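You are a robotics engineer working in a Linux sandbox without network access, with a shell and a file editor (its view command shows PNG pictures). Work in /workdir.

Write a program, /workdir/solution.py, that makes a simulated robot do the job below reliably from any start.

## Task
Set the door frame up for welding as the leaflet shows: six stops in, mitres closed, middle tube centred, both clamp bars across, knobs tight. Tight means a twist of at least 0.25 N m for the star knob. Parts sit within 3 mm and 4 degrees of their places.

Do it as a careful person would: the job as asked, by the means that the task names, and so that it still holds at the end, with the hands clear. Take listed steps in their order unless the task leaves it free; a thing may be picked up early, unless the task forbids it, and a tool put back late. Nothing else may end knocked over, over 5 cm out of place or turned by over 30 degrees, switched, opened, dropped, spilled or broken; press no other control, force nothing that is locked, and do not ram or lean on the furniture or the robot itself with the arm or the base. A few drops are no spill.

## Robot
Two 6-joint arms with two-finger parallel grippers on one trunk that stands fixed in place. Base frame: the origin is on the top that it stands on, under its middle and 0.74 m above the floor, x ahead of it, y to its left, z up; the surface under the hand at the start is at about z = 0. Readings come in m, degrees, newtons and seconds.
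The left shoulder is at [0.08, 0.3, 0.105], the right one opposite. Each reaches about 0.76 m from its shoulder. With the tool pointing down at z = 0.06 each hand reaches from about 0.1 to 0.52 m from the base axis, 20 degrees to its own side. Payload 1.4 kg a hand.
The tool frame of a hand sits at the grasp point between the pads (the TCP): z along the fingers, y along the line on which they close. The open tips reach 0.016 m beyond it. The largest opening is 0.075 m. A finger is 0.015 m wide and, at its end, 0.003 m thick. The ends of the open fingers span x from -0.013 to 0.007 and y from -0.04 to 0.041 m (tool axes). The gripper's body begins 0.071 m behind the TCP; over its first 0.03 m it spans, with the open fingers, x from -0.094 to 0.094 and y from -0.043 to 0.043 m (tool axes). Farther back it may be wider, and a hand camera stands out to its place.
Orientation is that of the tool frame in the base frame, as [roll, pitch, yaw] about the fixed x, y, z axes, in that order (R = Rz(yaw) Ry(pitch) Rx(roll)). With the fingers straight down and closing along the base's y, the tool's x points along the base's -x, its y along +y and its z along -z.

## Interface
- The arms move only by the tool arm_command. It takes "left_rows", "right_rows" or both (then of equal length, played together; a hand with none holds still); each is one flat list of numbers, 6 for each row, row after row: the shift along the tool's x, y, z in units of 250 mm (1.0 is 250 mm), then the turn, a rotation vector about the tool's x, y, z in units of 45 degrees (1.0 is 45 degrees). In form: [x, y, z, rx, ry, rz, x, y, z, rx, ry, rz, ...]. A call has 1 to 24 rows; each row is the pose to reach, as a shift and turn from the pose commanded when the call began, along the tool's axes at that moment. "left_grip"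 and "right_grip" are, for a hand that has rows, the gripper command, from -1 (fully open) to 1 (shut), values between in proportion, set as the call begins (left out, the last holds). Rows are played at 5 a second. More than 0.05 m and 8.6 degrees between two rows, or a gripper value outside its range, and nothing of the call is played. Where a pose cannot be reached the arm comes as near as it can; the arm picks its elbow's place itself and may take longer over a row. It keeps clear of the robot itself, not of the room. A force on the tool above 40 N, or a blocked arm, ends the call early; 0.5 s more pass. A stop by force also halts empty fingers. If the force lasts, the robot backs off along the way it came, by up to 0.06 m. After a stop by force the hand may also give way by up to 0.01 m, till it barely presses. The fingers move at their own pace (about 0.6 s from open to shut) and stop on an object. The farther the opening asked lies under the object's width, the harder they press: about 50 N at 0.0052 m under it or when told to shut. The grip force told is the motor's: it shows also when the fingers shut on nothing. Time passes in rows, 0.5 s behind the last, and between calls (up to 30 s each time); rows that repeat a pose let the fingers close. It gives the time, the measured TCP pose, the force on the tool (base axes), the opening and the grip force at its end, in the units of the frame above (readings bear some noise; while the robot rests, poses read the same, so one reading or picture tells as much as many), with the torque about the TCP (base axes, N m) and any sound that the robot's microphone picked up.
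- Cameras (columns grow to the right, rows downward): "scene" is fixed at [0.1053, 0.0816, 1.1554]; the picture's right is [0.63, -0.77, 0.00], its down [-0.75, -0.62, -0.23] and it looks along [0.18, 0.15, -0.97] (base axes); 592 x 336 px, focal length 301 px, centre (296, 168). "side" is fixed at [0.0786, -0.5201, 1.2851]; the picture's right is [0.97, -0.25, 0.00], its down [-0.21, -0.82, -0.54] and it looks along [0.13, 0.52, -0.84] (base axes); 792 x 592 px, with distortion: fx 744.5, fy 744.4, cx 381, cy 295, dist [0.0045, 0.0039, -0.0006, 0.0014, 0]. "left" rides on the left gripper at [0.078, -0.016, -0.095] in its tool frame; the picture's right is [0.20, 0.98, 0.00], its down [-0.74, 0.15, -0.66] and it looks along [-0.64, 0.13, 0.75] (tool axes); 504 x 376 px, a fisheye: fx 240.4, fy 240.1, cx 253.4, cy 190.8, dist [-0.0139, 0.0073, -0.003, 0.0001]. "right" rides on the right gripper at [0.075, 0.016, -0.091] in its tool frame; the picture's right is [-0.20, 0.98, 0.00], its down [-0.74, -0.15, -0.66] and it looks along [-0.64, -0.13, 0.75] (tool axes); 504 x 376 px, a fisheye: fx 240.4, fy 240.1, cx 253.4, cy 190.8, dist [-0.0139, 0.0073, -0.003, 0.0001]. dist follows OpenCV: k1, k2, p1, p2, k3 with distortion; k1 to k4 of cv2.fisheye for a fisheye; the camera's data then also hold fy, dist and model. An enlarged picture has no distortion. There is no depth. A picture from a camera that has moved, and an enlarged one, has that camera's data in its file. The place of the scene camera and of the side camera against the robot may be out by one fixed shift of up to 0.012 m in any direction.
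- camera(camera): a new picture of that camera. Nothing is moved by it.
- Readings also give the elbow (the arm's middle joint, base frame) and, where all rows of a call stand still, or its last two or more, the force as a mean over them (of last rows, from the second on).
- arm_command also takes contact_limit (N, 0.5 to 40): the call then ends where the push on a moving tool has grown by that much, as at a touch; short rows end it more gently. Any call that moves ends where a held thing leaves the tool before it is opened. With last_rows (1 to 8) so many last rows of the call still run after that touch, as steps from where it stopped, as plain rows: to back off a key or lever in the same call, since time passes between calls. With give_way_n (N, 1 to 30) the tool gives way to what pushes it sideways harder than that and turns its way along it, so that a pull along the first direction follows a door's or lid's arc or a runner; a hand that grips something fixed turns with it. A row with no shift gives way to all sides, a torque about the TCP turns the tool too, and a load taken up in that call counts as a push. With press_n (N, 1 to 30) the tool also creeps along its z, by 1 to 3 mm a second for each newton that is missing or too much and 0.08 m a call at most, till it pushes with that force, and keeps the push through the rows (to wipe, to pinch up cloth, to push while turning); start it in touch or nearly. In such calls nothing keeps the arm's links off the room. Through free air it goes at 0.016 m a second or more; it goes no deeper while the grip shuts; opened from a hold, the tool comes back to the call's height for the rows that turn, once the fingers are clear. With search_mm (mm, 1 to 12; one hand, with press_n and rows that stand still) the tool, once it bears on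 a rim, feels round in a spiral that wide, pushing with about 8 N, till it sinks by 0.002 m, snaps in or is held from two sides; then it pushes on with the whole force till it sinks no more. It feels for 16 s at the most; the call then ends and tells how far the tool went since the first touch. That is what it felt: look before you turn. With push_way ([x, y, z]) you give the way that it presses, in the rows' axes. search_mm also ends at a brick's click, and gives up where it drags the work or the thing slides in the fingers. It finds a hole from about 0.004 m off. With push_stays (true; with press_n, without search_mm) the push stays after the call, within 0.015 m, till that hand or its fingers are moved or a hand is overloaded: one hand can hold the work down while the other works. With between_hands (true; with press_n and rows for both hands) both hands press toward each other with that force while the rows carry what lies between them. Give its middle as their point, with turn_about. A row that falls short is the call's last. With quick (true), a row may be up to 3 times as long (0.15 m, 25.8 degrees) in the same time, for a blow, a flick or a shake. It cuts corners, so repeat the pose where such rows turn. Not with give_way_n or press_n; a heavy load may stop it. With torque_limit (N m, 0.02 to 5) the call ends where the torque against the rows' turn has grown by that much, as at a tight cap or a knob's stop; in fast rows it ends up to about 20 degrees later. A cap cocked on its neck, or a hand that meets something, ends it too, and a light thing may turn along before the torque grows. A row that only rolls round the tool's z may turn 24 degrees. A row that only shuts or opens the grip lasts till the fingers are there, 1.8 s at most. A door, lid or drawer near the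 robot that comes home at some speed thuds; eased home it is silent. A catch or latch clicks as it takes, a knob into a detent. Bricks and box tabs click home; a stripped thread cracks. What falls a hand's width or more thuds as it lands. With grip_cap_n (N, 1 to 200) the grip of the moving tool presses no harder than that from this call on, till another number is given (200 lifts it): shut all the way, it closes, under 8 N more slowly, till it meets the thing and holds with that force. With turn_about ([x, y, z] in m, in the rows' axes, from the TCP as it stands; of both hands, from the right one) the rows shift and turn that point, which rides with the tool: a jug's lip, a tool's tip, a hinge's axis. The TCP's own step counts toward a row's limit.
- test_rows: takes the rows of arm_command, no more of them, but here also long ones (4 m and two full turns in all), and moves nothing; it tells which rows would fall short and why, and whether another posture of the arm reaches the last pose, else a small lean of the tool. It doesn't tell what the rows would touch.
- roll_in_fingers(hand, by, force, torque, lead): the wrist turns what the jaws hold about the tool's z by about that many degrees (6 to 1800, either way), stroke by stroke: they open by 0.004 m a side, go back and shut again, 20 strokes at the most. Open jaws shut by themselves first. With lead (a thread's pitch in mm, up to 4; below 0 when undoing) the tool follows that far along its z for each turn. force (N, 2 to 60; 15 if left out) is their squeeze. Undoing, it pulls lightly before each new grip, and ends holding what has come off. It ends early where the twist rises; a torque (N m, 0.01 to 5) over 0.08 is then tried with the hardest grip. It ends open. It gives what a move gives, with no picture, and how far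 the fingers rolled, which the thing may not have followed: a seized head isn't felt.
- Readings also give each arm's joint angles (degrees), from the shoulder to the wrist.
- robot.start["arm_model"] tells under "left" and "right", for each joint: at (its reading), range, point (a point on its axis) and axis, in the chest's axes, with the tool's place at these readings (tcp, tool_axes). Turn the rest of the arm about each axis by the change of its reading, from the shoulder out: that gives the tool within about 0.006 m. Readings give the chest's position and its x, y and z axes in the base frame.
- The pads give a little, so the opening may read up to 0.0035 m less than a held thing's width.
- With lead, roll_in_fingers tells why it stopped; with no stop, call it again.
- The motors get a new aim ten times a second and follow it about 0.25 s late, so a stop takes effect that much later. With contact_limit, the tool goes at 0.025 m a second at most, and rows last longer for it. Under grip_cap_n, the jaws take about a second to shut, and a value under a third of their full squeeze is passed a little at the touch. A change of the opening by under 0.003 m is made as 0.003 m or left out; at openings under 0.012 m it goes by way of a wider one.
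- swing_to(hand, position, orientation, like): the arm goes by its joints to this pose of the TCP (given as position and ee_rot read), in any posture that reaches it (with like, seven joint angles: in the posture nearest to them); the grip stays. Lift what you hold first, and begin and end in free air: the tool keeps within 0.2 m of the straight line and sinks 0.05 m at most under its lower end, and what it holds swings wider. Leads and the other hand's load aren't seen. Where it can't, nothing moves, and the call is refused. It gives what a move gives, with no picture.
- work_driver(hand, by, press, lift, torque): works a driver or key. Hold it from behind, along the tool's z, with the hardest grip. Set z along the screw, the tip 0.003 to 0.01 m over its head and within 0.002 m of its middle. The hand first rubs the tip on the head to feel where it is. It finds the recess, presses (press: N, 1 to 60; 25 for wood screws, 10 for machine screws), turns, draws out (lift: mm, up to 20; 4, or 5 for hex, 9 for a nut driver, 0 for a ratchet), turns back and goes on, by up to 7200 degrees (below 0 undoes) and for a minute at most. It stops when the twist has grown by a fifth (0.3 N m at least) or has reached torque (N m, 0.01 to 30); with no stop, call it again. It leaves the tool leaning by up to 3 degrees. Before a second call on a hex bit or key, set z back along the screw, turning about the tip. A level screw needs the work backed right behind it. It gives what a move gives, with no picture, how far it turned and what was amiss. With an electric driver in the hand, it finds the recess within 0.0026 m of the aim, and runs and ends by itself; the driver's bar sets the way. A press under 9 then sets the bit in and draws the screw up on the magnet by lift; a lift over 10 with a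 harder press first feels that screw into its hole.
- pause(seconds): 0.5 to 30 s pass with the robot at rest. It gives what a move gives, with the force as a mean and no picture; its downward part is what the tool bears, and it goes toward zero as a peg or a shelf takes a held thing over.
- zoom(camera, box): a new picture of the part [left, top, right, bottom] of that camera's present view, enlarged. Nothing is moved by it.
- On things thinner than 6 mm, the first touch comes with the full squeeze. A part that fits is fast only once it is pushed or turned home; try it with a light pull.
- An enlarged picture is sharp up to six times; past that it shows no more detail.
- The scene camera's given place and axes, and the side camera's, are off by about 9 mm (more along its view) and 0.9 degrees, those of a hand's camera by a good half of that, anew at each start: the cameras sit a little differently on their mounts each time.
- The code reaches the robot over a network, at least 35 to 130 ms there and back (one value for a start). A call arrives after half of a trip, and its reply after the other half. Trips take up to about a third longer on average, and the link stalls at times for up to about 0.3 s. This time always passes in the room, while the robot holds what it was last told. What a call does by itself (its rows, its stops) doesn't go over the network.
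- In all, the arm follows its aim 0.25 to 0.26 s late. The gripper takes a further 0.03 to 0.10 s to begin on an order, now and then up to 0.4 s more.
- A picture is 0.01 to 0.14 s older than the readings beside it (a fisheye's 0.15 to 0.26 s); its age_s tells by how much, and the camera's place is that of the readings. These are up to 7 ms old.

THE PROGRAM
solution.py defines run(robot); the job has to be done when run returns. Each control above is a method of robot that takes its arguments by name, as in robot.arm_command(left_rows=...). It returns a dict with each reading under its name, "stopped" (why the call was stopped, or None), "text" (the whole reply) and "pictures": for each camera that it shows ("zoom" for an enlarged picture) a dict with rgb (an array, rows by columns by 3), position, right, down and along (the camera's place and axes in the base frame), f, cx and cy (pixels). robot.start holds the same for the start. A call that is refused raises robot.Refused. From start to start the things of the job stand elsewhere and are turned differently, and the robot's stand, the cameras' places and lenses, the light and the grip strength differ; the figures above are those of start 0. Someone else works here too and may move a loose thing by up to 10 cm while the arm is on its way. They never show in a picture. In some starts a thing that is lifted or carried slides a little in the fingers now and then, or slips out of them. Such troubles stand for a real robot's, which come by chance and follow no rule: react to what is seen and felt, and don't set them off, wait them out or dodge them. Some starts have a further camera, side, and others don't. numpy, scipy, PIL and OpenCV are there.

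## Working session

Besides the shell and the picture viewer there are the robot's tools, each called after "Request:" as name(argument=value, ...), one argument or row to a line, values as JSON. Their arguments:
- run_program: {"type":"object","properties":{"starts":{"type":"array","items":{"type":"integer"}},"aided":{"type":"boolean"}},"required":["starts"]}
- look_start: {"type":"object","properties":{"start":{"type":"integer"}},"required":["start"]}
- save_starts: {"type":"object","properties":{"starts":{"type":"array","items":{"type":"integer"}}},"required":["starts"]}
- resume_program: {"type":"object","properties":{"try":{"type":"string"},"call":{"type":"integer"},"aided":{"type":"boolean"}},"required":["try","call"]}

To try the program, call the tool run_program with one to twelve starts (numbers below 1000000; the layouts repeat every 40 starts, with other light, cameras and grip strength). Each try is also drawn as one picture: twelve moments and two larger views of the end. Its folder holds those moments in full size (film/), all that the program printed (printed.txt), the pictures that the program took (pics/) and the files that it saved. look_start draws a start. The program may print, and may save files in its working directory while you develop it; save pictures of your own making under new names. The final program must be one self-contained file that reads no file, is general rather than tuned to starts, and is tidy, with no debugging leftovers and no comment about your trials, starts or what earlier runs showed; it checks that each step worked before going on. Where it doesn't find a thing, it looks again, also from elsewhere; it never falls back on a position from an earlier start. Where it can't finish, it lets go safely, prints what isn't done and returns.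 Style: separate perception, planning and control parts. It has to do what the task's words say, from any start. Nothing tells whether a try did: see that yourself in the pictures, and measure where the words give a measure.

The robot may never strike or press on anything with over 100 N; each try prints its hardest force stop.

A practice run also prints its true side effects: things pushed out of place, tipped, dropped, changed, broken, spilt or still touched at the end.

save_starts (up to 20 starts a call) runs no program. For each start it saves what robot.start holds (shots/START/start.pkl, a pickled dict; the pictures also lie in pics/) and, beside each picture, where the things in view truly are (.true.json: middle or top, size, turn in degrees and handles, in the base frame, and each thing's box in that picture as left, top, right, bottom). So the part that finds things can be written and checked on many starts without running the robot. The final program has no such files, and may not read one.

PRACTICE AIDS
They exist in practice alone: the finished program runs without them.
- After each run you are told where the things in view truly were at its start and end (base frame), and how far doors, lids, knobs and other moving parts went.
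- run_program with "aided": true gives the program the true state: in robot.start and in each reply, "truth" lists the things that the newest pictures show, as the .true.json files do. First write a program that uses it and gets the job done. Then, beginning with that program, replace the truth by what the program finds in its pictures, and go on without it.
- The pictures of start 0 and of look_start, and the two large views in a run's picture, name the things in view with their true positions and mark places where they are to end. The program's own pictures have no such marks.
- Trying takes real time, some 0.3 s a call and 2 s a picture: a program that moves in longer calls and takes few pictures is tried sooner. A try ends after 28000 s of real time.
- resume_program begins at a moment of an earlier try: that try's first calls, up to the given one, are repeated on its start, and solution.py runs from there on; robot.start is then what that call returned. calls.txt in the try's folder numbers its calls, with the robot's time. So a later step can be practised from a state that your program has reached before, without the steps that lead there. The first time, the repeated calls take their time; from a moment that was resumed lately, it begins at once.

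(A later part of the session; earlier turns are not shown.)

```bash
cd /workdir && cat src/20_kin.py src/25_world.py
```

```text
# ======================================================================================
# Model of the robot
# ======================================================================================

HANDS = {'left': -1, 'right': 1}            # the arms are mirror images
SHOULDER_OUT, SHOULDER_UP = 0.02, 0.105
UPPER_ARM, FOREARM, WRIST = 0.26403, 0.25224, 0.074
ELBOW_BEND = 13.762
WRIST_TO_TCP = np.array([0.044, 0, 0.1663])
JOINT_MIN = np.array([-148, -88, 2, -88, 2, -118.0])
JOINT_MAX = np.array([173, 118, 175, 88, 178, 118.0])
TUCKED = np.array([0, 10, 78, 80, 90, 0.0])
PARKED = np.array([-143, 32, 50, 85, 90, 0.0])
SEARCH_POSTURES = np.array([[azimuth, shoulder, 92 - shoulder, 86, 90, 0.0]
                            for shoulder, way in ((-25, 1), (10, -1), (32, 1)) for azimuth in range(-90, 121, 30)[::way]])
FULL_OPENING = 0.075
# In millimetres: a height along the tool's z, the finger's back edge in x and its thickness there.
FINGER_PROFILE = ((-66, -98, 30), (-55, -98, 27), (-42, -66, 21), (-13, -33, 8), (16, -7, 3))
FINGER_FRONT = 7


def arm_foot(hand):
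    return np.array([0.06, -0.3 * HANDS[hand], 0])


def arm_points(hand, q):
    """Shoulder, elbow, wrist and wrist roll joint for joint angles q."""
    azimuth = np.radians(HANDS[hand] * q[..., 0])
    out = np.stack([np.cos(azimuth), np.sin(azimuth), 0 * azimuth], -1)
    points = [arm_foot(hand) + SHOULDER_OUT * out + SHOULDER_UP * Z]
    pitches = np.radians(np.cumsum(q[..., 1:4], -1) - [0, ELBOW_BEND, 0])
    for i, length in enumerate((UPPER_ARM, FOREARM, WRIST)):
        pitch = pitches[..., i, None]
        points.append(points[-1] + length * (np.sin(pitch) * out + np.cos(pitch) * Z))
    return points


def tool_pose(hand, q):
    side = HANDS[hand]
    axes = (turn(Z, side * q[..., 0]) @ turn(Y, q[..., 1:4].sum(-1))
            @ turn(X, side * (q[..., 4] - 90)) @ turn(Z, side * q[..., 5]))
    return pose(arm_points(hand, q)[-1]) @ axes @ pose(WRIST_TO_TCP)


def joint_angles(hand, T):
    """Joint angles with the elbow up for tool poses T; not a number where out of reach."""
    side = HANDS[hand]
    wrist = T[..., :3, 3] - T[..., :3, :3] @ WRIST_TO_TCP - arm_foot(hand) - SHOULDER_UP * Z
    azimuth = heading(wrist)
    M = turn(Z, -azimuth) @ T
    pitch = np.arctan2(M[..., 0, 2], M[..., 2, 2]) % (2 * np.pi)
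    out = norm(wrist[..., :2]) - SHOULDER_OUT - WRIST * np.sin(pitch)
    up = wrist[..., 2] - WRIST * np.cos(pitch)
    cosine = (out ** 2 + up ** 2 - UPPER_ARM ** 2 - FOREARM ** 2) / (2 * UPPER_ARM * FOREARM)
    bend = np.arccos(np.where(abs(cosine) < 1, cosine, np.nan))
    shoulder = np.degrees(np.arctan2(out, up) - np.arctan2(FOREARM * np.sin(bend), UPPER_ARM + FOREARM * cosine))
    elbow = np.degrees(bend) + ELBOW_BEND
    sideways = np.degrees(np.arcsin(np.clip(M[..., 1, 2], -1, 1)))
    roll = np.degrees(np.arctan2(M[..., 1, 0], M[..., 1, 1]))
    return np.stack([side * azimuth, shoulder, elbow, np.degrees(pitch) - shoulder - elbow,
                     90 - side * sideways, side * roll], -1)


def joint_room(q, bend=14):
    """Degrees left to the nearest joint limit or to the elbow's least bend; negative if out of reach."""
    low = np.maximum(JOINT_MIN, [-180, -30, ELBOW_BEND + bend, -180, 0, -180])
    return np.nan_to_num(np.minimum(q - low, JOINT_MAX - q).min(-1), nan=-99)


@functools.lru_cache(maxsize=64)
def finger_shape(opening):
    """The fingers at an opening in whole millimetres, in the tool frame."""
    half = opening / 2
    finger = loft(*((oblong(back, FINGER_FRONT, half, half + thickness), z) for z, back, thickness in FINGER_PROFILE))
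    return Shape(*(one[i:i + 2] for one in (finger, finger * [1, -1, 1]) for i in range(len(finger) - 1)))


@functools.lru_cache(maxsize=64)
def hand_shape(hand, opening):
    """The fingers, the gripper's body and the camera."""
    rail, side = opening / 2 + 30, 16 * HANDS[hand]
    return Shape(*finger_shape(opening).lofts, block(-98, 7, -rail, rail, -71, -65), block(-95, 5, -47, 47, -92, -71),
                 lathe((31, -200), (31, -92), at=(-44, 0), count=12), block(0, 72, -12, 12, -128, -104),
                 block(68, 104, side - 18, side + 18, -127, -91))


def trunk_shape(hand, q):
    lofts = [block(-36, 36, -100, 100, 0, 6), lathe((45, 0), (50, 150), count=12)]
    if q is not None:
        joints = np.array(arm_points(hand, np.array(q))) - arm_foot(hand)
        ball = lathe((35, -45), (52, 0), (35, 45), count=8)
        lofts += [np.concatenate([one + ball, other + ball]) for one, other in zip(joints, joints[1:])]
    return Shape(*lofts)


class ArmModel:
    """Where an arm and its camera truly are at given joint readings."""

    def __init__(self, hand, mount):
        self.hand = hand
        self.zero = np.zeros(6)         # true minus read joint angles
        self.foot = np.eye(4)           # how far the arm as a whole is out
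        self.mount = mount              # the camera in the tool frame
        self.fix = np.eye(4)            # a correction from sight that holds for nearby postures

    def tool(self, q):
        return self.fix @ self.foot @ tool_pose(self.hand, q + self.zero)

    def solve(self, tool):
        return joint_angles(self.hand, inverse(self.fix @ self.foot) @ tool) - self.zero

    def links(self, q):
        """Points along the middle of the arm from the elbow on."""
        _, elbow, wrist, roll = arm_points(self.hand, q + self.zero)
        line = np.concatenate([np.linspace(elbow, wrist, 7, axis=-2), np.linspace(wrist, roll, 3, axis=-2)], -2)
        return apply(self.foot, line)

    def jacobian(self, q, point):
        """Shift (m) and turn (degrees) of a point that rides with the tool, per degree of each joint."""
        moved = self.tool(q + 0.01 * np.eye(6)) @ inverse(self.tool(q))
        shift = apply(moved, point[None])[:, 0] - point
        return np.concatenate([shift, np.degrees(as_step(moved)[:, 3:])], 1).T / 0.01

    def trunk(self, q=None):
        """The arm's base, and with joint angles its links, as a body."""
        return Body(trunk_shape(self.hand, None if q is None else tuple(q)), self.foot @ pose(arm_foot(self.hand)))


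def trunks(models, away=None):
    """The parked arms as bodies; of an arm that is away, only the base."""
    return [model.trunk(None if hand == away else PARKED) for hand, model in models.items()]


POLE = Body(Shape(lathe((55, 0), (55, 45), count=12), lathe((40, 45), (40, 105), at=(-5, 0), count=12),
                  loft((ring(28, 12) - [10, 0], 105), (ring(28, 12) - [150, 0], 550))), np.eye(4))


# ======================================================================================
# Model of the workplace
# ======================================================================================

class Part(Body):
    """A loose part; seat names its place on the plate once it is there."""

    def __init__(self, kind, at):
        super().__init__(kind.shape, at)
        self.kind, self.seat = kind, None


def misfit(kind, at, seat):
    """How far the worse end of a part lies from its place in a seat, in the best of its twin poses."""
    ends = np.outer([-1, 1], X) * (kind.patch[0] - kind.patch[1]) / 2 + 5 * MM * Z
    return norm(apply(at @ kind.twins, ends) - apply(seat, ends)).max(1).min()


class World:
    """What has been found on the table so far."""

    def __init__(self, plate):
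        self.plate = Body(PLATE, plate)
        self.rack, self.leaflet, self.wall = None, None, None
        self.table = plate[:2, 3] + oblong(-0.25, 0.25, -0.45, 0.45)    # an outline
        self.parts = []
        self.settings = collections.Counter()   # how often each kind was set down in each of its seats
        self.tight = set()                      # the seats whose knobs are tight
        self.failures = []                      # hands, each with a tool pose that came to nothing
        self.empty_places = []                  # where a hand did not find the part that it came for

    @property
    def studs(self):
        return [Body(STUD, self.plate.pose @ pose(at)) for at in STUDS]

    def bodies(self, without=None):
        known = [self.plate, *self.studs, self.rack, self.leaflet, self.wall, POLE, *self.parts]
        return [body for body in known if body is not None and body is not without]

    def of_kind(self, kind):
        return [part for part in self.parts if part.kind is kind]

    def loose(self, kind=None):
        return [part for part in self.parts if not part.seat and kind in (None, part.kind)]

    def open_seats(self, kind):
        taken = [part.seat for part in self.of_kind(kind)]
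        return {name: at for name, at in dict(STEPS)[kind].items() if name not in taken}

    def seat_pose(self, kind, name):
        return self.plate.pose @ dict(STEPS)[kind][name]

    def misfit(self, part):
        return misfit(part.kind, part.pose, self.seat_pose(part.kind, part.seat))

    def level_under(self, point):
        """Height of the table, the plate or the rack at a point."""
        tops = [body.position[2] for body in (self.plate, self.rack)
                if body is not None and body.distance(at_height([point[:2]], body.position[2] - MM), MM)[0] < 0]
        return max(tops, default=0.0)

    def room_on_table(self, point):
        return cv2.pointPolygonTest(self.table.astype(np.float32), (float(point[0]), float(point[1])), True)


def clearance(points, bodies, limit=0.02):
    """How far points lie from the nearest body, up to a limit."""
    flat = points.reshape(-1, 3)
    low, high, out = flat.min(0) - limit, flat.max(0) + limit, np.full(len(flat), limit)
    for body in bodies:
        corners = body.corners
        if (corners.max(0) > low).all() and (corners.min(0) < high).all():
            out = np.minimum(out, body.distance(flat, limit))
    return out.reshape(points.shape[:-1])
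```

```bash
cd /workdir && cat src/50_control.py
```

```text
# ======================================================================================
# Control
# ======================================================================================

class Stopped(Trouble):
    """The robot ended a move early."""


def fewest_joints(J, error, scatter):
    """Joint changes that take most of an error away, using no joint whose scatter costs more than it gains."""
    best = (np.inf, None)
    for used in itertools.product((False, True), repeat=6):
        part = J * used
        change = np.linalg.solve(part.T @ part + 0.5 * np.eye(6), part.T @ error)
        cost = ((error - part @ change) ** 2).sum() + 0.4 * ((part * scatter) ** 2).sum() + 0.1 * sum(used) + 0.5 * change @ change
        if any(used) and cost < best[0]:
            best = (cost, change)
    return best[1]


class Arm:
    """Drives one arm by its joints and makes up for their friction and backlash.

    A joint trails its command by a lag that depends on the way it last moved, and the link
    trails the motor by the backlash. Joint angles in and out of this class are the links'.
    """
    LAG = np.array([[-0.42, -1.25, -1.40, -1.35, -1.0, -0.75], [0.42, 1.15, 0.90, 1.30, 1.0, 0.75]])
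    BACKLASH = np.array([0.135, 0.07, 0.04, 0.07, 0.15, 0.065])
    BREAKAWAY = np.array([0.25, 0.35, 0.30, 0.35, 0.30, 0.25])      # what a pulse needs beyond the lag
    SCATTER = np.array([0.10, 0.20, 0.27, 0.20, 0.10, 0.10])        # how far a pulse misses its aim
    REST = 0.75                                                     # share of the lag kept at rest
    ROW_SHIFT, ROW_TURN = 0.042, np.radians(7.8)

    def __init__(self, robot, hand):
        self.robot, self.hand = robot, hand
        self.read, self.play = np.zeros(6), np.zeros(6)     # the motors' angles, and the links' against them
        self._take(robot.start)
        self.eye = View(robot.start['pictures'][hand])
        self.model = ArmModel(hand, inverse(self.read_pose) @ self.eye.given)
        self.lag, self.breakaway = self.LAG.copy(), np.tile(self.BREAKAWAY, (2, 1))
        self.way, self.command = np.ones(6), self.read
        self.load = None            # the part in the fingers
        self.held = None            # its pose in the tool frame

    # ---- state

    def _take(self, reply):
        rotation = Rotation.from_euler('xyz', reply[self.hand + '_ee_rot'], degrees=True).as_matrix()
        self.read_pose = pose(reply[self.hand + '_position'], rotation)
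        read = joint_angles(self.hand, self.read_pose)
        if not np.isfinite(read).all():
            read = np.delete(np.array(reply[self.hand + '_joint angles'], float), 2)
        self.read, self.play = read, np.clip(self.play - 0.7 * (read - self.read), -self.BACKLASH, self.BACKLASH)
        self.width, self.twist, self.reply = reply[self.hand + '_width'], abs(reply[self.hand + '_ft_torque'][2]), reply

    @property
    def q(self):
        return self.read + self.play

    @property
    def tool(self):
        return self.model.tool(self.q)

    @property
    def load_pose(self):
        return self.tool @ self.held

    @property
    def holding(self):
        return self.load is not None and self.width > 0.008

    @property
    def parked(self):
        return abs(self.q - PARKED).max() < 4

    @property
    def fingers(self):
        return Body(finger_shape(round(self.width / MM)), self.tool)

    @staticmethod
    def _friction(q):
        """How the friction scales with the posture: the shoulder's grows with the reach."""
        scale = np.ones(6)
        scale[1] = 0.5 + 0.66 * np.sin(np.radians(q[1])) + 0.35 * np.sin(np.radians(q[1] + q[2] - ELBOW_BEND))
        return np.maximum(scale, 0.5)

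    def _command_for(self, q, share=1.0):
        return q + self.BACKLASH * self.way + share * np.where(self.way > 0, self.lag[1], self.lag[0]) * self._friction(q)

    # ---- calls

    def anchor(self):
        """Gives the arm an absolute command, from which the relative rows count. Needs free air."""
        q = np.clip(self.read, JOINT_MIN + 1, JOINT_MAX - 1)
        T = tool_pose(self.hand, q)
        with contextlib.suppress(self.robot.Refused):
            self._take(self.robot.swing_to(
                hand=self.hand, position=T[:3, 3].tolist(), like=np.insert(q, 2, 0).tolist(),
                orientation=Rotation.from_matrix(T[:3, :3]).as_euler('xyz', degrees=True).tolist()))
            self.command = q

    def _send(self, commands, **options):
        """Plays joint commands as rows, split where a row or a call would be too long."""
        joints = [self.command]
        for q in np.clip(commands, JOINT_MIN + 0.3, JOINT_MAX - 0.3):
            for count in itertools.count(1):
                between = np.linspace(joints[-1], q, count + 1)
                T = tool_pose(self.hand, between)
                steps = as_step(inverse(T[:-1]) @ T[1:])
                if norm(steps[:, :3]).max() < self.ROW_SHIFT and norm(steps[:, 3:]).max() < self.ROW_TURN:
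                    break
            joints += list(between[1:])
        joints = np.array(joints[1:])
        for batch in np.array_split(joints, -(-len(joints) // 18)):
            steps = as_step(inverse(tool_pose(self.hand, self.command)) @ tool_pose(self.hand, batch))
            rows = steps / np.repeat([0.25, np.pi / 4], 3)
            self._take(self.robot.arm_command(**{self.hand + '_rows': rows.ravel().tolist()}, **options))
            self.command = batch[-1]
            if self.reply['stopped']:
                self.command = self.read.copy()
                raise Stopped(self.reply['stopped'])

    # ---- moves

    def follow(self, path, free=True, **options):
        """Moves through joint angles; in free air the joints' lags are learnt from the outcome."""
        last, command, commands, travel = self.q, self.command, [], np.zeros(6)
        for q in path:
            moving, before = abs(q - last) > 0.08, self.way
            self.way = np.where(moving, np.sign(q - last), self.way)
            if (self.way != before).any() or not commands:
                commands.append(np.where(moving & ((self.way != before) | (not commands)),
                                         self._command_for(last, self.REST), command))
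            command = np.where(moving, self._command_for(q), command)
            commands.append(command)
            travel = travel * (self.way == before) + moving * abs(q - last)
            last = np.where(moving, q, last)
        self._send(commands + [command], **options)
        self.play = np.where(travel > 0.6, -self.BACKLASH * self.way, self.play)
        if free:
            seen = (self.command - self.read) / self._friction(self.read)
            for joint in np.flatnonzero(travel > 0.8):
                side = int(self.way[joint] > 0)
                usual = self.LAG[side, joint]
                self.lag[side, joint] += 0.3 * (np.clip(seen[joint], usual - 0.8, usual + 0.8) - self.lag[side, joint])

    def move_to(self, tool, step=0.012, **options):
        self.follow(straight(self.model, self.tool, tool, step), **options)

    def rise(self):
        """Goes straight up to the hover, as far as the arm reaches."""
        path = self.model.solve(raised(self.tool, np.linspace(0, HOVER, 5)[1:]))
        self.follow(path[np.isfinite(path).all(1)])

    def angle_about(self, axis, tool):
        """How far the tool has gone clockwise from a pose about the z of another."""
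        return -heading((inverse(axis) @ self.tool @ inverse(tool) @ axis)[:3, 0])

    def circle(self, axis, tool, angle, step=4, **options):
        """Goes round the z of one pose until the tool stands clockwise by an angle from another."""
        now = self.angle_about(axis, tool)
        angles = np.linspace(now, angle, int(abs(angle - now) / step) + 2)[1:]
        path = self.model.solve(axis @ turn(Z, -angles) @ inverse(axis) @ tool)
        if not np.isfinite(path).all():
            raise Trouble('a place is out of reach')
        self.follow(path, **options)

    def nudge(self, change):
        """Moves joints by fractions of a degree: a short pulse breaks each loose, friction stops it."""
        before, moving = self.q, change != 0
        self.way = np.where(moving, np.sign(change), self.way)
        side, joints = (self.way > 0).astype(int), np.arange(6)
        rest = np.where(moving, self._command_for(before, self.REST), self.command)
        pulse = self._command_for(before + 1.2 * change) + self.way * self.breakaway[side, joints]
        after = self._command_for(before + change, self.REST)
        self._send([rest, np.where(moving, pulse, rest), np.where(moving, after, rest)])
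        short = (change - (self.q - before)) * self.way
        self.breakaway[side, joints] += moving * np.clip(0.6 * short, -0.15, 0.15)
        self.breakaway = np.clip(self.breakaway, -0.3, 0.9)

    def settle(self, target, point=None, shift=0.5 * MM, height=MM, lean=0.6, spin=0.4, rounds=20, sight=None):
        """Brings the tool to a pose, judged at a point that rides with it. Tells whether it got there.

        The function sight, if given, corrects the arm's model before the pose counts as reached.
        """
        point = target[:3, 3] if point is None else point
        scale, confirmed = np.array([shift, shift, height, lean, lean, spin]), sight is None
        for _ in range(rounds):
            wanted = target @ inverse(self.tool)
            here = apply(inverse(wanted), point[None])[0]
            error = np.r_[point - here, np.degrees(as_step(wanted)[3:])] / scale
            if max(norm(error[:2]), abs(error[2]), norm(error[3:5]), abs(error[5])) > 1:
                J = self.model.jacobian(self.q, here) / scale[:, None]
                self.nudge(np.clip(fewest_joints(J, error, self.SCATTER), -2, 2))
                confirmed = sight is None
            elif confirmed:
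                return True
            else:
                sight()
                confirmed = True
        return False

    def carry_to(self, at, step=0.012, **options):
        self.move_to(at @ inverse(self.held), step, **options)

    def settle_load(self, at, **precision):
        return self.settle(at @ inverse(self.held), at[:3, 3], **precision)

    def set_opening(self, opening, rows=4, **options):
        self._send([self.command] * rows, **{self.hand + '_grip': 1 - 2 * min(opening / FULL_OPENING, 1)}, **options)

    def grip(self, part, hold):
        """Shuts the fingers on a part, which they centre and turn to lie along them."""
        self.set_opening(0)
        self.load = part
        off = as_step(inverse(self.tool) @ part.pose @ hold.grasp)
        self.held = small_move(off * [1, 0, 1, 0, 1, 0]) @ inverse(hold.grasp)
        if abs(self.width + 1.5 * MM - hold.width) > 6 * MM:
            self.release(hold.opening, part.pose)
            raise Trouble(f'the fingers missed a {part.kind.name}')

    def release(self, opening, at):
        self.load.pose, self.load = at, None
        self.set_opening(opening)

    # ---- pictures

    def look(self, points=None, margin=0):
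        """A picture from the hand: the whole, or enlarged round some points."""
        camera = self.eye.camera = self.tool @ self.model.mount
        if points is None:
            picture = self.robot.camera(camera=self.hand)['pictures'][self.hand]
        else:
            pixels, border = self.eye.pixels(points), margin / self.eye.pixel_size(points).mean()
            low = np.clip(pixels.min(0) - border, 0, self.eye.size - 20)
            high = np.clip(pixels.max(0) + border, low + 20, self.eye.size)
            picture = self.robot.zoom(camera=self.hand, box=[*map(float, low), *map(float, high)])['pictures']['zoom']
        return View(picture, camera)


class FixedCamera:
    """Takes enlarged pictures with a camera that overlooks the table."""

    def __init__(self, robot, name):
        self.robot, self.name, self.eye = robot, name, View(robot.start['pictures'][name])

    def _zoom(self, corner, size):
        return self.robot.zoom(camera=self.name, box=np.r_[corner, corner + size].tolist())['pictures']['zoom']

    def overview(self, tiles=3):
        """A sharp picture of all that it sees."""
        whole, size = self.robot.camera(camera=self.name)['pictures'][self.name], self.eye.size / tiles
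        pictures = [self._zoom(corner * size, size) for corner in lattice(range(tiles), range(tiles))]
        return View(stitch(whole, pictures, tiles), self.eye.camera)

    def close_ups(self, points):
        """The sharpest pictures that it gives of some points, in tiles."""
        pixels, size = self.eye.pixels(points), self.eye.size / 6
        counts = np.minimum(np.ceil(np.ptp(pixels, axis=0) / size), 6).astype(int)
        first = np.clip((pixels.min(0) + pixels.max(0) - counts * size) / 2, 0, self.eye.size - counts * size)
        return [View(self._zoom(first + corner * size, size), self.eye.camera) for corner in lattice(*map(range, counts))]
```

```bash
cd /workdir && cat src/40_plan.py
```

```text
# ======================================================================================
# Planning
# ======================================================================================

HOVER = 0.045           # a hand looks from this far over its work, and comes and goes straight up and down
LINK_RADIUS = 0.045
RELAY_COST = 4          # of putting a part down on the way, against a cost of 1 for an awkward grasp


class NoWay(Trouble):
    """An arm cannot get to a posture."""


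def obstacles(world, models, hand, without=None):
    """What one arm has to keep clear of while the other is parked."""
    return [*world.bodies(without), *trunks(models, hand)]


def room_for(points, bodies, limit=0.02):
    return np.minimum(clearance(points, bodies, limit), points[..., 2])


def hand_margin(points):
    """The room that points of the hand need: little at the fingertips, more farther up."""
    return np.interp(points[:, 2], [-0.07, 0.005], [4 * MM, 1.2 * MM])


def straight(model, start, end, step):
    """Joint angles that take the tool from one pose to another in steps of a given length."""
    move = as_step(inverse(start) @ end)
    count = int(max(norm(move[:3]), 0.1 * norm(move[3:])) / step) + 1
    path = model.solve(np.array([start @ small_move(move * (i + 1) / count) for i in range(count)]))
    if not np.isfinite(path).all():
        raise Trouble('a place is out of reach')
    return path


# ---- ways through the air

def path_room(model, path, points, bodies):
    """The least room that the arm and points riding with its tool have along a path, at each of its samples."""
    samples = [path[:1]]
    for start, end in zip(path, path[1:]):
        count = int(abs((end - start) * [1, 1, 1, 0.6, 0.6, 0.4]).max() / 2) + 1
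        samples.append(np.linspace(start, end, count + 1)[1:])
    q = np.concatenate(samples)
    links = clearance(model.links(q), bodies, 0.02 + LINK_RADIUS) - LINK_RADIUS
    return np.minimum(room_for(apply(model.tool(q), points), bodies).min(1), links.min(1))


def ways_between(model, start, goal):
    """Paths between two postures: first low ones, then with the arm raised and drawn in, then roundabout ones."""
    def way_out(q, lift, tuck):
        lifted = model.solve(raised(model.tool(q), lift))
        lifted = lifted if joint_room(lifted) > 0 else q
        return [q, lifted, lifted + tuck * (TUCKED - lifted) * [0, 1, 1, 1, 1, 0]]

    for lift, tuck in ((0, 0), (0.025, 0), (0.05, 0), (0, 0.3), (0.05, 0.3), (0, 0.6), (0.05, 0.6), (0, 1), (0.08, 1)):
        yield np.array(way_out(start, lift, tuck) + way_out(goal, lift, tuck)[::-1])
    rng = np.random.default_rng(0)
    for _ in range(150):
        first, last = way_out(start, 0.03, 0)[:2], way_out(goal, 0.03, 0)[1::-1]
        via = first[1] + rng.uniform(size=6) * (last[0] - first[1]) + rng.normal(size=6) * [15, 12, 15, 12, 15, 20]
        if joint_room(via) > 2:
            yield np.array([*first, via, *last])


def plan_path(model, start, goal, points, bodies):
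    """The first way between two postures that keeps well clear, or else the roomiest."""
    best, found = 2 * MM, None
    for path in ways_between(model, start, goal):
        room = path_room(model, path, points, bodies)
        if room.min() >= min(0.018, room[0] - MM, room[-1] - MM) and (room[4:-4] > 0.01).all():
            return path[1:]
        if room[2:].min() > best:
            best, found = room[2:].min(), path[1:]
    if found is None:
        raise NoWay('no free way for the arm')
    return found


def calibration_postures(model, world, bodies, seed, count=10):
    """Postures, as unlike each other as can be, from which the hand's camera sees the plate."""
    q = np.random.default_rng(seed).uniform([-40, 0, 40, 35, 62, -100], [70, 55, 110, 84, 118, 100], (6000, 6))
    tools = model.tool(q)
    cameras = tools @ model.mount @ turn(X, 15)
    aims = world.plate.position - cameras[:, :3, 3]
    good = ((abs(tools[:, 2, 3] - 0.16) < 0.04) & (abs(tools[:, 0, 3] - 0.33) < 0.13)
            & (angle_between(tools[:, :3, 2], -Z) < 35) & (angle_between(aims, cameras[:, :3, 2]) < 24))
    good[good] = room_for(apply(tools[good], hand_shape(model.hand, 75).corners), bodies, 0.04).min(1) > 0.035
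    q = q[good & (norm(aims) <= max(0.27, np.sort(norm(aims[good]))[:26].max()))]
    chosen = [0]
    for _ in range(count - 1):
        chosen.append(norm((q[:, None] - q[chosen]) / [1, 1, 1, 1, 0.7, 2]).min(1).argmax())
    return sorted(q[chosen], key=lambda posture: posture[5])


# ---- grasps, and ways of a part to its seat

def failure_cost(failures, hand, tools):
    """What tool poses cost for being like those that came to nothing."""
    def alike(failed):
        return (norm(tools[..., :3, 3] - failed[:3, 3]) < 0.02) & ((tools * failed)[..., :3, :3].sum((-1, -2)) > 2.8)

    return 1.5 * sum(alike(failed) for name, failed in failures if name == hand)


class Hold:
    """How one hand holds a part that lies at a pose: the tool in the part's frame, and how far to open."""

    def __init__(self, site, hand, at, grasp, width, opening):
        self.site, self.hand, self.at, self.grasp, self.width, self.opening = site, hand, at, grasp, width, opening

    @property
    def tool(self):
        return self.at @ self.grasp


class Site:
    """A pose of a part with the cost of each hand, twin and grasp there.

    Costs are first rough, and are made exact only for the holds that a plan wants.
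    """
    GAPS = ((16 * MM, 0), (11 * MM, 0.3), (7 * MM, 0.9))     # the jaws' spare opening and its cost

    def __init__(self, world, models, kind, at, part=None, seat=None):
        self.models, self.kind, self.part, self.seat, self.failures = models, kind, part, seat, world.failures
        self.poses, self.holds = at @ kind.twins, {}
        self.bodies = {hand: obstacles(world, models, hand, part) for hand in HANDS}
        self.costs = np.array([self._rough_costs(hand) for hand in HANDS])

    def _tools(self, spin):
        return self.poses[:, None] @ turn(Z, -spin) @ self.kind.grasps

    def _rough_costs(self, hand):
        stroke, tools = self.kind.stroke if self.seat else 0, self._tools(0)
        lean = angle_between(tools[..., :3, 2], -Z)
        corners = hand_shape(hand, round(self.kind.widths.min() / MM) + 7).corners
        good = lean < (21 if stroke else 62)
        good[good] = (tools[good][:, 2, :3] @ corners.T + tools[good][:, 2, 3:] > hand_margin(corners)).all(1)
        room = np.full(lean.shape, 90.0)
        for height, spin in [(0, 0), (HOVER, 0)] + [(0, spin) for spin in range(stroke, 0, -32)]:
            q = self.models[hand].solve(raised(self._tools(spin)[good], height))
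            room[good] = np.minimum(room[good], joint_room(q, 6 if height else 14))
            good &= room > 2.5
        if good.any() and (self.part or self.seat):
            good[good] = (clearance(apply(tools[good], corners), self.bodies[hand], 5 * MM) > hand_margin(corners)).all(1)
        costs = (lean / (25 if self.seat else 35)) ** 2 + np.maximum(1 - room / 12, 0) ** 2
        return np.where(good, costs + failure_cost(self.failures, hand, tools), np.inf)

    def best_hold(self, side, grasp):
        """The cheapest hold with a hand and grasp, or None if looking closer has changed its cost."""
        key = side, self.costs[side, :, grasp].argmin(), grasp
        if key not in self.holds:
            self.holds[key], extra = self._look_closer(list(HANDS)[side], self.poses[key[1]], grasp)
            self.costs[key] += extra
            if extra:
                return None
        return self.holds[key]

    def _look_closer(self, hand, at, index):
        grasp, width, model = self.kind.grasps[index], self.kind.widths[index], self.models[hand]
        tools = raised(at @ grasp, np.array([0, 0.012, 0.025, HOVER]))
        if clearance(model.links(model.solve(tools)), self.bodies[hand], 0.06).min() > LINK_RADIUS:
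            for gap, cost in self.GAPS:
                skin = hand_shape(hand, round((width + gap) / MM)).skin
                spare = (room_for(apply(tools, skin), self.bodies[hand], 8 * MM) - hand_margin(skin)).min()
                if spare > 0 and Body(self.kind.shape, at).distance(apply(tools[0], skin), 3 * MM).min() > 2 * MM:
                    return Hold(self, hand, at, grasp, width, width + gap), cost + max(0.6 - spare / (4 * MM), 0)
        return None, np.inf


def free_poses(world, models, kind, part, rests):
    """Poses on bare table where a part may be put down: the roomiest in each patch of the table."""
    spots = at_height(lattice(np.arange(0.12, 0.52, 0.02), np.arange(-0.7, 0.71, 0.02)), 0)
    spots = spots[[world.room_on_table(spot) > kind.shape.reach + 0.05 for spot in spots]]
    spots = spots[norm(spots - POLE.position) > 0.17]
    bodies = [*world.bodies(part), *(model.trunk() for model in models.values())]
    line = np.linspace(-X, X, 9) * (kind.patch[0] - kind.patch[1]) / 2 + 4 * MM * Z
    patches = np.unique((spots[:, :2] / [0.13, 0.17]).round(), axis=0, return_inverse=True)[1].ravel()
    found = []
    for rest in rests:
        upright = rest[2, 2] > 0.9
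        for yaw in np.arange(0, 360 / len(kind.twins) if upright else 360, 30):
            places = pose(spots) @ turn(Z, yaw)
            room = clearance(apply(places, line), bodies, 0.07).min(1) - kind.patch[1] / 2
            for patch in np.unique(patches[room > 0.025]):
                found.append(places[np.argmax(room * (patches == patch))] @ rest)
    return found


def cheapest_move(kind, starts, goals, relays):
    """The first move of the cheapest way from a start to a goal, with up to three stops on the table.

    Returns the holds for picking up and for putting down, or None.
    """
    ends, sites = [*goals, *relays], [*goals, *relays, *starts]
    costs = np.array([site.costs.min(1) for site in sites]) + kind.costs / 2
    for _ in range(1500):
        onward = np.r_[np.zeros(len(goals)), np.full(len(relays), np.inf)]
        for _ in range(4):
            putting = costs[:len(ends)] + onward[:, None, None]
            total = (costs + putting.min(0)).reshape(len(sites), -1)
            onward[len(goals):] = total[len(goals):len(ends)].min(1) + RELAY_COST
        here = len(ends) + total[len(ends):].min(1).argmin()
        if total[here].min() == np.inf:
            return None
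        holds = []
        while here >= len(goals) and len(holds) < 8:
            side, grasp = divmod(total[here].argmin(), len(kind.grasps))
            there = putting[:, side, grasp].argmin()
            for index in (here, there):
                holds.append(sites[index].best_hold(side, grasp))
                costs[index] = sites[index].costs.min(1) + kind.costs / 2
            here = there
        if all(holds):
            return holds[:2], total[len(ends):].min()
    return None


def plan_move(world, models, parts, seats):
    """The next move that brings one of some parts of a kind to, or nearer to, one of the seats."""
    kind = parts[0].kind
    starts = [Site(world, models, kind, part.pose, part=part) for part in parts]
    own = parts[0] if len(parts) == 1 else None
    goals = [Site(world, models, kind, world.plate.pose @ at, own, name) for name, at in seats.items()]
    found = cheapest_move(kind, starts, goals, [])
    if found is None or found[1] > RELAY_COST + 1:
        rests = [rest for rest, _ in kind.rests[:1 + (found is None)]]
        relays = [Site(world, models, kind, at) for at in free_poses(world, models, kind, own, rests)]
        found = cheapest_move(kind, starts, goals, relays) or found
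    return found and found[0]


def plan_clearing(world, models, part):
    """A move that takes a part to bare table."""
    kind = part.kind
    rests = [rest for rest, _ in kind.rests]
    goals = [Site(world, models, kind, at) for at in free_poses(world, models, kind, None, rests)]
    found = goals and cheapest_move(kind, [Site(world, models, kind, part.pose, part=part)], goals, [])
    return found and found[0]


# ---- raking parts that no hand can grasp where they lie

Rake = collections.namedtuple('Rake', 'hand part start end')


def rake_tool(part, face, lean, roll):
    """The pose of shut fingers that lean over a part from behind, their tips just over the ground."""
    tilt = turn(Y, lean) @ turn(Z, roll) @ TOOL_DOWN
    frame = pose(at_height(part.position[:2], part.corners[:, 2].min())) @ turn(Z, face)
    points, corners = apply(tilt, finger_shape(0).skin), apply(inverse(frame), part.corners)
    up = 3 * MM - points[:, 2].min()
    front = points[points[:, 2] + up < corners[:, 2].max() + 3 * MM, 0].max()
    return frame @ pose([corners[:, 0].min() - 7 * MM - front, 0, up]) @ tilt


def plan_rake(world, models, parts):
    """The rake that leaves one of some parts where it is best to grasp, or else nearest to an arm."""
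    feet, outcomes = np.array([arm_foot(hand) for hand in HANDS]), []
    for part in parts:
        kind, others = part.kind, world.bodies(part)
        if kind.patch[0] > kind.patch[1]:
            ways = lattice(heading(part.pose[:3, 0]) + np.array([-90, 90]), (-25, 0, 25))
        else:
            ways = lattice(range(0, 360, 30), [0])
        for (face, aside), length in itertools.product(ways, (0.03, 0.06, 0.09)):
            way = turn(Z, face + aside)[:3, 0]
            sweep = pose(np.linspace(0.01 * way, length * way, 8) + 2 * MM * Z) @ part.pose
            points = apply(sweep, part.shape.skin)
            if clearance(points, others).min() > 1.5 * MM and world.room_on_table(sweep[-1, :3, 3]) > kind.shape.reach:
                cost = Site(world, models, kind, pose(length * way) @ part.pose, part=part).costs.min()
                cost = min(cost, 20 * norm(feet - sweep[-1, :3, 3]).min()) + abs(aside) / 50
                outcomes.append((cost + max(1 - clearance(points[-1], others).min() / 0.02, 0), part, face, way, length))
    for _, part, face, way, length in sorted(outcomes, key=lambda outcome: outcome[0]):
        for lean, hand, roll in itertools.product((10, 20, 28, 35, 42), HANDS, (-90, 90)):
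            model, bodies = models[hand], obstacles(world, models, hand, part)
            start = rake_tool(part, face, lean, roll)
            tools = pose(np.linspace(0 * way, (length + 0.01) * way, 5)) @ start
            tools = np.r_[tools, raised(tools[[0, -1]], HOVER)]
            q, skin = model.solve(tools), hand_shape(hand, 0).skin
            if (joint_room(q).min() > 4 and failure_cost(world.failures, hand, start) < 3
                    and (room_for(apply(tools, skin), bodies) > hand_margin(skin)).all()
                    and clearance(model.links(q), bodies, 0.06).min() > LINK_RADIUS):
                return Rake(hand, part, start, tools[4])
    return None


# ---- the next thing to do

def wants_work(world, part, current):
    """Whether a seated part needs a hand again; one of an earlier step only if it is nearly out of bounds."""
    if part.kind is KNOB:
        return part.seat not in world.tight
    settings = world.settings[part.kind, part.seat]
    leeway = part.kind.leeway + 0.4 * MM * max(settings - 2, 0) if part.kind is current else np.inf
    return settings < 10 and world.misfit(part) > min(leeway, 2.4 * MM)


def plan_next(world, models):
    """The next move or rake; a kind of which a part has to be found first; or None if nothing more can be done."""
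    begun = [kind for kind, _ in STEPS if any(part.seat for part in world.of_kind(kind))]
    for kind, seats in STEPS:
        for part in world.of_kind(kind):
            if part.seat and (kind is KNOB or not world.tight) and wants_work(world, part, begun[-1]):
                move = plan_move(world, models, [part], {part.seat: seats[part.seat]})
                if move:
                    return move
        seats, loose = world.open_seats(kind), world.loose(kind)
        if not seats:
            continue
        if not loose:
            return kind
        for part in world.loose():
            if world.level_under(part.position) == world.plate.position[2]:
                move = plan_move(world, models, [part], seats) if part.kind is kind else plan_clearing(world, models, part)
                if move:
                    return move
        action = plan_move(world, models, loose, seats) or plan_rake(world, models, loose)
        for part in world.loose():
            if not action and part not in loose and clearance(part.corners, loose, 0.08).min() < 0.08:
                action = plan_clearing(world, models, part)
        return action
    return None
```

```bash
cd /workdir && cat src/60_job.py
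```

```text
# ======================================================================================
# The job
# ======================================================================================

class Job:
    """Sets the frame up step by step; after each move, good or bad, it looks again and goes on from what it sees."""

    def __init__(self, robot):
        self.robot, self.world, self.camera = robot, None, None
        self.arms = {hand: Arm(robot, hand) for hand in HANDS}
        self.models = {hand: arm.model for hand, arm in self.arms.items()}

    # ---- getting about

    def travel(self, arm, q):
        """Takes one arm through the air to a posture, with the other one parked."""
        for other in self.arms.values():
            if other is not arm and q is not PARKED:
                self.park(other)
        points = hand_shape(arm.hand, round(arm.width / MM)).skin[::4]
        if arm.load:
            points = np.r_[points, apply(arm.held, arm.load.shape.skin[::2])]
        arm.model.fix = np.eye(4)
        arm.follow(plan_path(arm.model, arm.q, q, points, obstacles(self.world, self.models, arm.hand, arm.load)))

    def hover_over(self, arm, tool):
        arm.model.fix = np.eye(4)
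        q = arm.model.solve(raised(tool, HOVER))
        if not np.isfinite(q).all():
            raise Trouble('a place is out of reach')
        self.travel(arm, q)

    def park(self, arm):
        if not arm.parked:
            self.travel(arm, PARKED)
            arm.anchor()

    # ---- looking

    def get_ready(self):
        """Folds the arms away, finds the plate and what stands round it, and calibrates both arms on the plate."""
        rest = {hand: arm.q for hand, arm in self.arms.items()}
        for arm in self.arms.values():
            arm.anchor()
            arm.follow([TUCKED, np.r_[PARKED[0], TUCKED[1:]], PARKED])
        for name in ('scene', 'scene', 'side'):
            if self.world is None and name in self.robot.start['pictures']:
                self.camera = FixedCamera(self.robot, name)
                view = self.camera.overview()
                self.world, self.camera.eye.camera = find_furniture(view), view.camera
        if self.world is None:
            raise Trouble('the plate was not found')
        for hand, arm in self.arms.items():
            self.calibrate(arm, rest[hand])

    def calibrate(self, arm, rest):
        world, sightings = self.world, []
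        for attempt in range(3):
            for q in calibration_postures(arm.model, world, obstacles(world, self.models, arm.hand), attempt):
                self.travel(arm, q)
                view = arm.look(apply(world.plate.pose, HOLES), 0.015)
                if match_holes(view, world.plate.pose) and align_on_plate([view], world, 3 * MM, 1)[1] > 0.4:
                    sightings.append((arm.q, view.camera))
            if len(sightings) >= 7 and calibrate(arm.model, sightings, rest) < 1:
                return
        raise Trouble(f'the {arm.hand} hand does not see the plate well enough')

    def survey(self):
        for arm in self.arms.values():
            self.park(arm)
        update_parts(self.camera.overview(), self.world, trunks(self.models), self.camera.close_ups)

    def search(self, kind):
        """Looks over the table with the hands' cameras for a part that the fixed camera does not show."""
        world = self.world
        for arm, posture in itertools.product(self.arms.values(), SEARCH_POSTURES):
            try:
                self.travel(arm, posture)
            except NoWay:
                continue
            others, flat = [arm.fingers, *trunks(self.models, arm.hand)], TableMap(arm.look(), world.table, 48)
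            world.parts += find_parts(flat, world, kind, 1, others, lambda points: [arm.look(points, 0.02)])
            if world.loose(kind):
                return
        raise Trouble(f'a {kind.name} was not found')

    def sight_plate(self, arm, near):
        """Corrects the arm's model by what its camera sees of the plate round a pose."""
        view = arm.look(near[:3, 3] + at_height(ring(0.085, 8), 0))
        if arm.load:
            arm.load.pose = arm.load_pose
        fix, share = align_on_plate([view], self.world, 2.5 * MM, 0.5, [arm.fingers], searches=1)
        if share < 0.35:
            raise Trouble('the plate does not show')
        arm.model.fix = fix @ arm.model.fix

    def sight_part(self, arm, part):
        """Finds a part under the hand again and corrects the arm's model by it."""
        others = [arm.fingers, *self.world.bodies(part)]
        view = arm.look(part.corners, 0.02)
        found, share = fit_body(part, [view], [4 * MM, 4 * MM, 3 * MM, 0, 0, 3], others, searches=3)
        if share < 0.4:
            self.world.parts.remove(part)
            self.world.empty_places.append(part.position)
            raise Trouble(f'a {part.kind.name} is not where it was seen')
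        shift = pose(part.position - found[:3, 3])
        arm.model.fix, part.pose = shift @ arm.model.fix, shift @ found

    def sight_load(self, arm):
        """Finds how the held part sits in the fingers, where it may have slid."""
        part = arm.load
        part.pose = arm.load_pose
        view, fits = arm.look(part.corners, 0.012), []
        for slide, swing in ((2.5 * MM, 2), (6 * MM, 8)):
            spread = [slide, 0.8 * MM, slide, 0.5, swing, 0.5]
            fits.append(fit_body(part, [view], spread, [arm.fingers], arm.tool[:3, :3], searches=3))
            if fits[0][1] > 0.55:
                break
        part.pose, share = max(fits, key=lambda fit: fit[1])
        if share < 0.35:
            raise Trouble(f'the {part.kind.name} does not show in the fingers')
        arm.held = inverse(arm.tool) @ part.pose

    # ---- picking up and putting down

    def come_down(self, arm, tool, slack):
        for height in (0.022, 0):
            arm.move_to(raised(tool, height))
            arm.settle(raised(tool, height), shift=slack, height=1.5 * MM + height, lean=1.2, spin=1, rounds=8)

    def pick_up(self, arm, hold):
        part = hold.site.part
        twin = inverse(part.pose) @ hold.at
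        arm.set_opening(hold.opening, rows=1)
        self.hover_over(arm, hold.tool)
        self.sight_part(arm, part)
        part.pose = part.pose @ twin
        self.come_down(arm, part.pose @ hold.grasp, (hold.opening - hold.width) / 8)
        arm.grip(part, hold)

    def put_down(self, arm, hold):
        """Sets the load down on the table from the hover over it."""
        arm.carry_to(raised(hold.at, 0.01))
        arm.settle_load(raised(hold.at, 0.01), shift=3 * MM, height=2 * MM, lean=1.2, spin=2, rounds=3)
        arm.carry_to(raised(hold.at, -4 * MM), 3 * MM, free=False)
        arm.release(hold.opening, hold.at)

    def carry(self, start, goal):
        """Takes a part to the table or into a seat; if that fails, back to where it came from."""
        arm = self.arms[start.hand]
        self.pick_up(arm, start)
        try:
            arm.rise()
            self.hover_over(arm, goal.tool)
            if goal.site.seat:
                self.lower_into(arm, goal)
            else:
                self.sight_load(arm)
                self.put_down(arm, goal)
        except Trouble:
            self.world.failures.append((goal.hand, goal.tool))
            if arm.holding:
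                self.hover_over(arm, start.tool)
                self.put_down(arm, start)
            raise

    def rake(self, rake):
        """Pulls a part along the table with the shut fingers."""
        arm, shift = self.arms[rake.hand], (rake.end - rake.start)[:3, 3]
        arm.set_opening(0)
        self.hover_over(arm, rake.start)
        self.sight_part(arm, rake.part)
        self.come_down(arm, rake.start, 2 * MM)
        arm.move_to(rake.end, 6 * MM, free=False)
        arm.move_to(pose(4 * MM * (Z - unit(shift))) @ rake.end, free=False)
        self.world.parts.remove(rake.part)

    # ---- seating

    def guide(self, arm, at, slack):
        """Settles the load at a pose over the plate by sight."""
        spin = np.degrees(0.4 * arm.load.kind.leeway / arm.load.shape.reach)
        arm.settle_load(at, shift=slack, height=1.2 * MM, spin=spin, sight=lambda: self.sight_plate(arm, at))

    def sink(self, arm, seat):
        """Lowers the load into a seat stage by stage. Tells whether it got down, or landed on something."""
        kind = arm.load.kind
        for index, stage in enumerate(kind.stages):
            at = seat @ pose(stage)
            arm.carry_to(at, 4 * MM, free=index == 0)
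            short = arm.load_pose[2, 3] - max(at[2, 3], seat[2, 3])
            if index and short > 9 * MM:
                break
            if index == 0 or (short < 3 * MM and kind.slack < 4 * MM):
                self.guide(arm, at, kind.slack if index else 0.5 * MM)
        return arm.load_pose[2, 3] - max(at[2, 3], seat[2, 3]) < (6 if kind is KNOB else 3) * MM

    def lower_into(self, arm, hold):
        """Brings the load from the hover into its seat, trying a little to the sides if it lands on something."""
        name = arm.load.kind.name
        for x, y in ((0, 0), (0, 0), (1.3, 0), (-1.3, 0), (0, 1.3), (0, -1.3), (2.6, 0), (-2.6, 0)):
            self.sight_load(arm)
            if (abs(as_step(arm.held @ hold.grasp)) > [0.015, 1, 0.007, 1, 0.2, 1]).any():
                raise Trouble(f'a {name} has slid too far in the fingers')
            self.sight_plate(arm, hold.at)
            if self.sink(arm, hold.at @ pose([x * MM, y * MM, 0])):
                return
            arm.carry_to(raised(hold.at, HOVER))
        raise Trouble(f'a {name} does not go into its place')

    def grip_in_seat(self, start, goal):
        """Grips a part that lies about in its seat; the shutting fingers set it right sideways."""
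        arm, part = self.arms[start.hand], start.site.part
        arm.set_opening(start.opening, rows=1)
        self.hover_over(arm, start.tool)
        self.sight_plate(arm, goal.at)
        self.come_down(arm, start.tool, (start.opening - start.width) / 8)
        part.pose = goal.at @ pose((inverse(goal.at) @ start.at)[0, 3] * X)
        arm.settle(part.pose @ start.grasp, shift=0.8 * MM, height=1.5 * MM, spin=0.3, sight=lambda: self.sight_plate(arm, goal.at))
        arm.grip(part, start)

    def stroke(self, arm, axis, tool):
        """Turns the knob on by one stroke from a tool pose. Tells whether it is tight."""
        while True:
            try:
                arm.circle(axis, tool, KNOB_STROKE, free=False, torque_limit=0.55)
                stopped = False
            except Stopped:
                stopped = True
            if stopped or arm.twist > 0.3:
                arm.circle(axis, tool, arm.angle_about(axis, tool) + KNOB_PROBE, free=False)
                if arm.twist > 0.5:
                    return True
            if not stopped or arm.angle_about(axis, tool) > KNOB_STROKE - KNOB_PROBE:
                return False

    def screw_on(self, arm, hold):
        """Winds the knob in the fingers down its stud, stroke by stroke, until it is tight. Returns the last stroke's angle."""
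        knob, tool = arm.load, raised(hold.at @ inverse(arm.held), 5 * MM * (not arm.load.seat))
        knob.seat = hold.site.seat
        for _ in range(28):
            if self.stroke(arm, hold.at, tool):
                self.world.tight.add(knob.seat)
                return arm.angle_about(hold.at, tool)
            arm.release(KNOB_OPENING, hold.at)
            tool = hold.tool
            arm.circle(hold.at, tool, 0, step=7)
            arm.settle(tool, shift=1.5 * MM, height=1.5 * MM, lean=1, spin=3, rounds=4)
            arm.grip(knob, hold)
        knob.seat = None
        raise Trouble('a knob does not get tight')

    def move(self, start, goal):
        """Takes a part from one place to the next, or sets it right where it is."""
        arm, part, seat = self.arms[start.hand], start.site.part, goal.site.seat
        step = as_step(inverse(start.tool) @ goal.tool)
        if seat and part.kind is KNOB and part.seat:
            goal.site.part = part
            self.grip_in_seat(goal, goal)
        elif seat and norm(step[:3]) < 7 * MM and norm(step[3:]) < 0.12:
            self.grip_in_seat(start, goal)
            self.guide(arm, goal.at @ pose(part.kind.stages[-1]), part.kind.slack)
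        else:
            part.seat = None
            self.carry(start, goal)
        if seat:
            turned = self.screw_on(arm, goal) if part.kind is KNOB else 0
            arm.release(goal.opening, goal.at @ turn(Z, -turned))
            part.seat = seat
            self.world.settings[part.kind, seat] += 1

    # ---- the whole

    def let_go(self):
        """Sets down what a hand still holds, opens it and lifts it clear."""
        for arm in self.arms.values():
            if arm.parked:
                continue
            with contextlib.suppress(Trouble):
                if arm.holding:
                    lowest = apply(arm.load_pose, arm.load.shape.corners)[:, 2].min()
                    for _ in range(int(lowest / 0.006) + 1):
                        aim = raised(arm.tool, -0.009)
                        arm.move_to(aim, free=False)
                        if arm.tool[2, 3] - aim[2, 3] > 0.006:
                            break
            with contextlib.suppress(Trouble):
                if arm.holding:
                    arm.release(arm.width + 0.014, arm.load_pose)
                arm.load = None
                arm.rise()

    def step(self):
        """Looks, and does the next thing. Tells whether there was one."""
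        self.survey()
        action = plan_next(self.world, self.models)
        if isinstance(action, Kind):
            self.search(action)
        elif action:
            first = (action.hand, action.start) if isinstance(action, Rake) else (action[0].hand, action[0].tool)
            self.world.failures.append(first)
            self.rake(action) if isinstance(action, Rake) else self.move(*action)
            self.world.failures.pop()
            self.arms[first[0]].rise()
        return bool(action)

    def work(self):
        troubles = collections.Counter()
        for _ in range(120):
            try:
                if not self.step():
                    break
            except Trouble as trouble:
                print(f'Looking again: {trouble}.')
                self.let_go()
                troubles[str(trouble)] += 1
                if troubles[str(trouble)] >= (2 if 'not found' in str(trouble) else 8):
                    break
        for arm in self.arms.values():
            with contextlib.suppress(Trouble):
                self.park(arm)


def what_is_left(world):
    """What is not done, in words."""
    left = []
    for kind, _ in STEPS:
        left += [f'no {kind.name} at {name}' for name in world.open_seats(kind)]
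        for part in world.of_kind(kind):
            if part.seat and kind is KNOB and part.seat not in world.tight:
                left.append(f'the knob on {part.seat} is not tight')
            elif part.seat and kind is not KNOB and world.misfit(part) > 3 * MM:
                left.append(f'the {kind.name} at {part.seat} is out of place')
    return left


def run(robot):
    job = Job(robot)
    try:
        job.get_ready()
    except Trouble as trouble:
        print(f'Nothing is done: {trouble}.')
        return
    job.work()
    left = what_is_left(job.world)
    print('Not done: ' + '; '.join(left) + '.' if left else 'The door frame is set up.')
```

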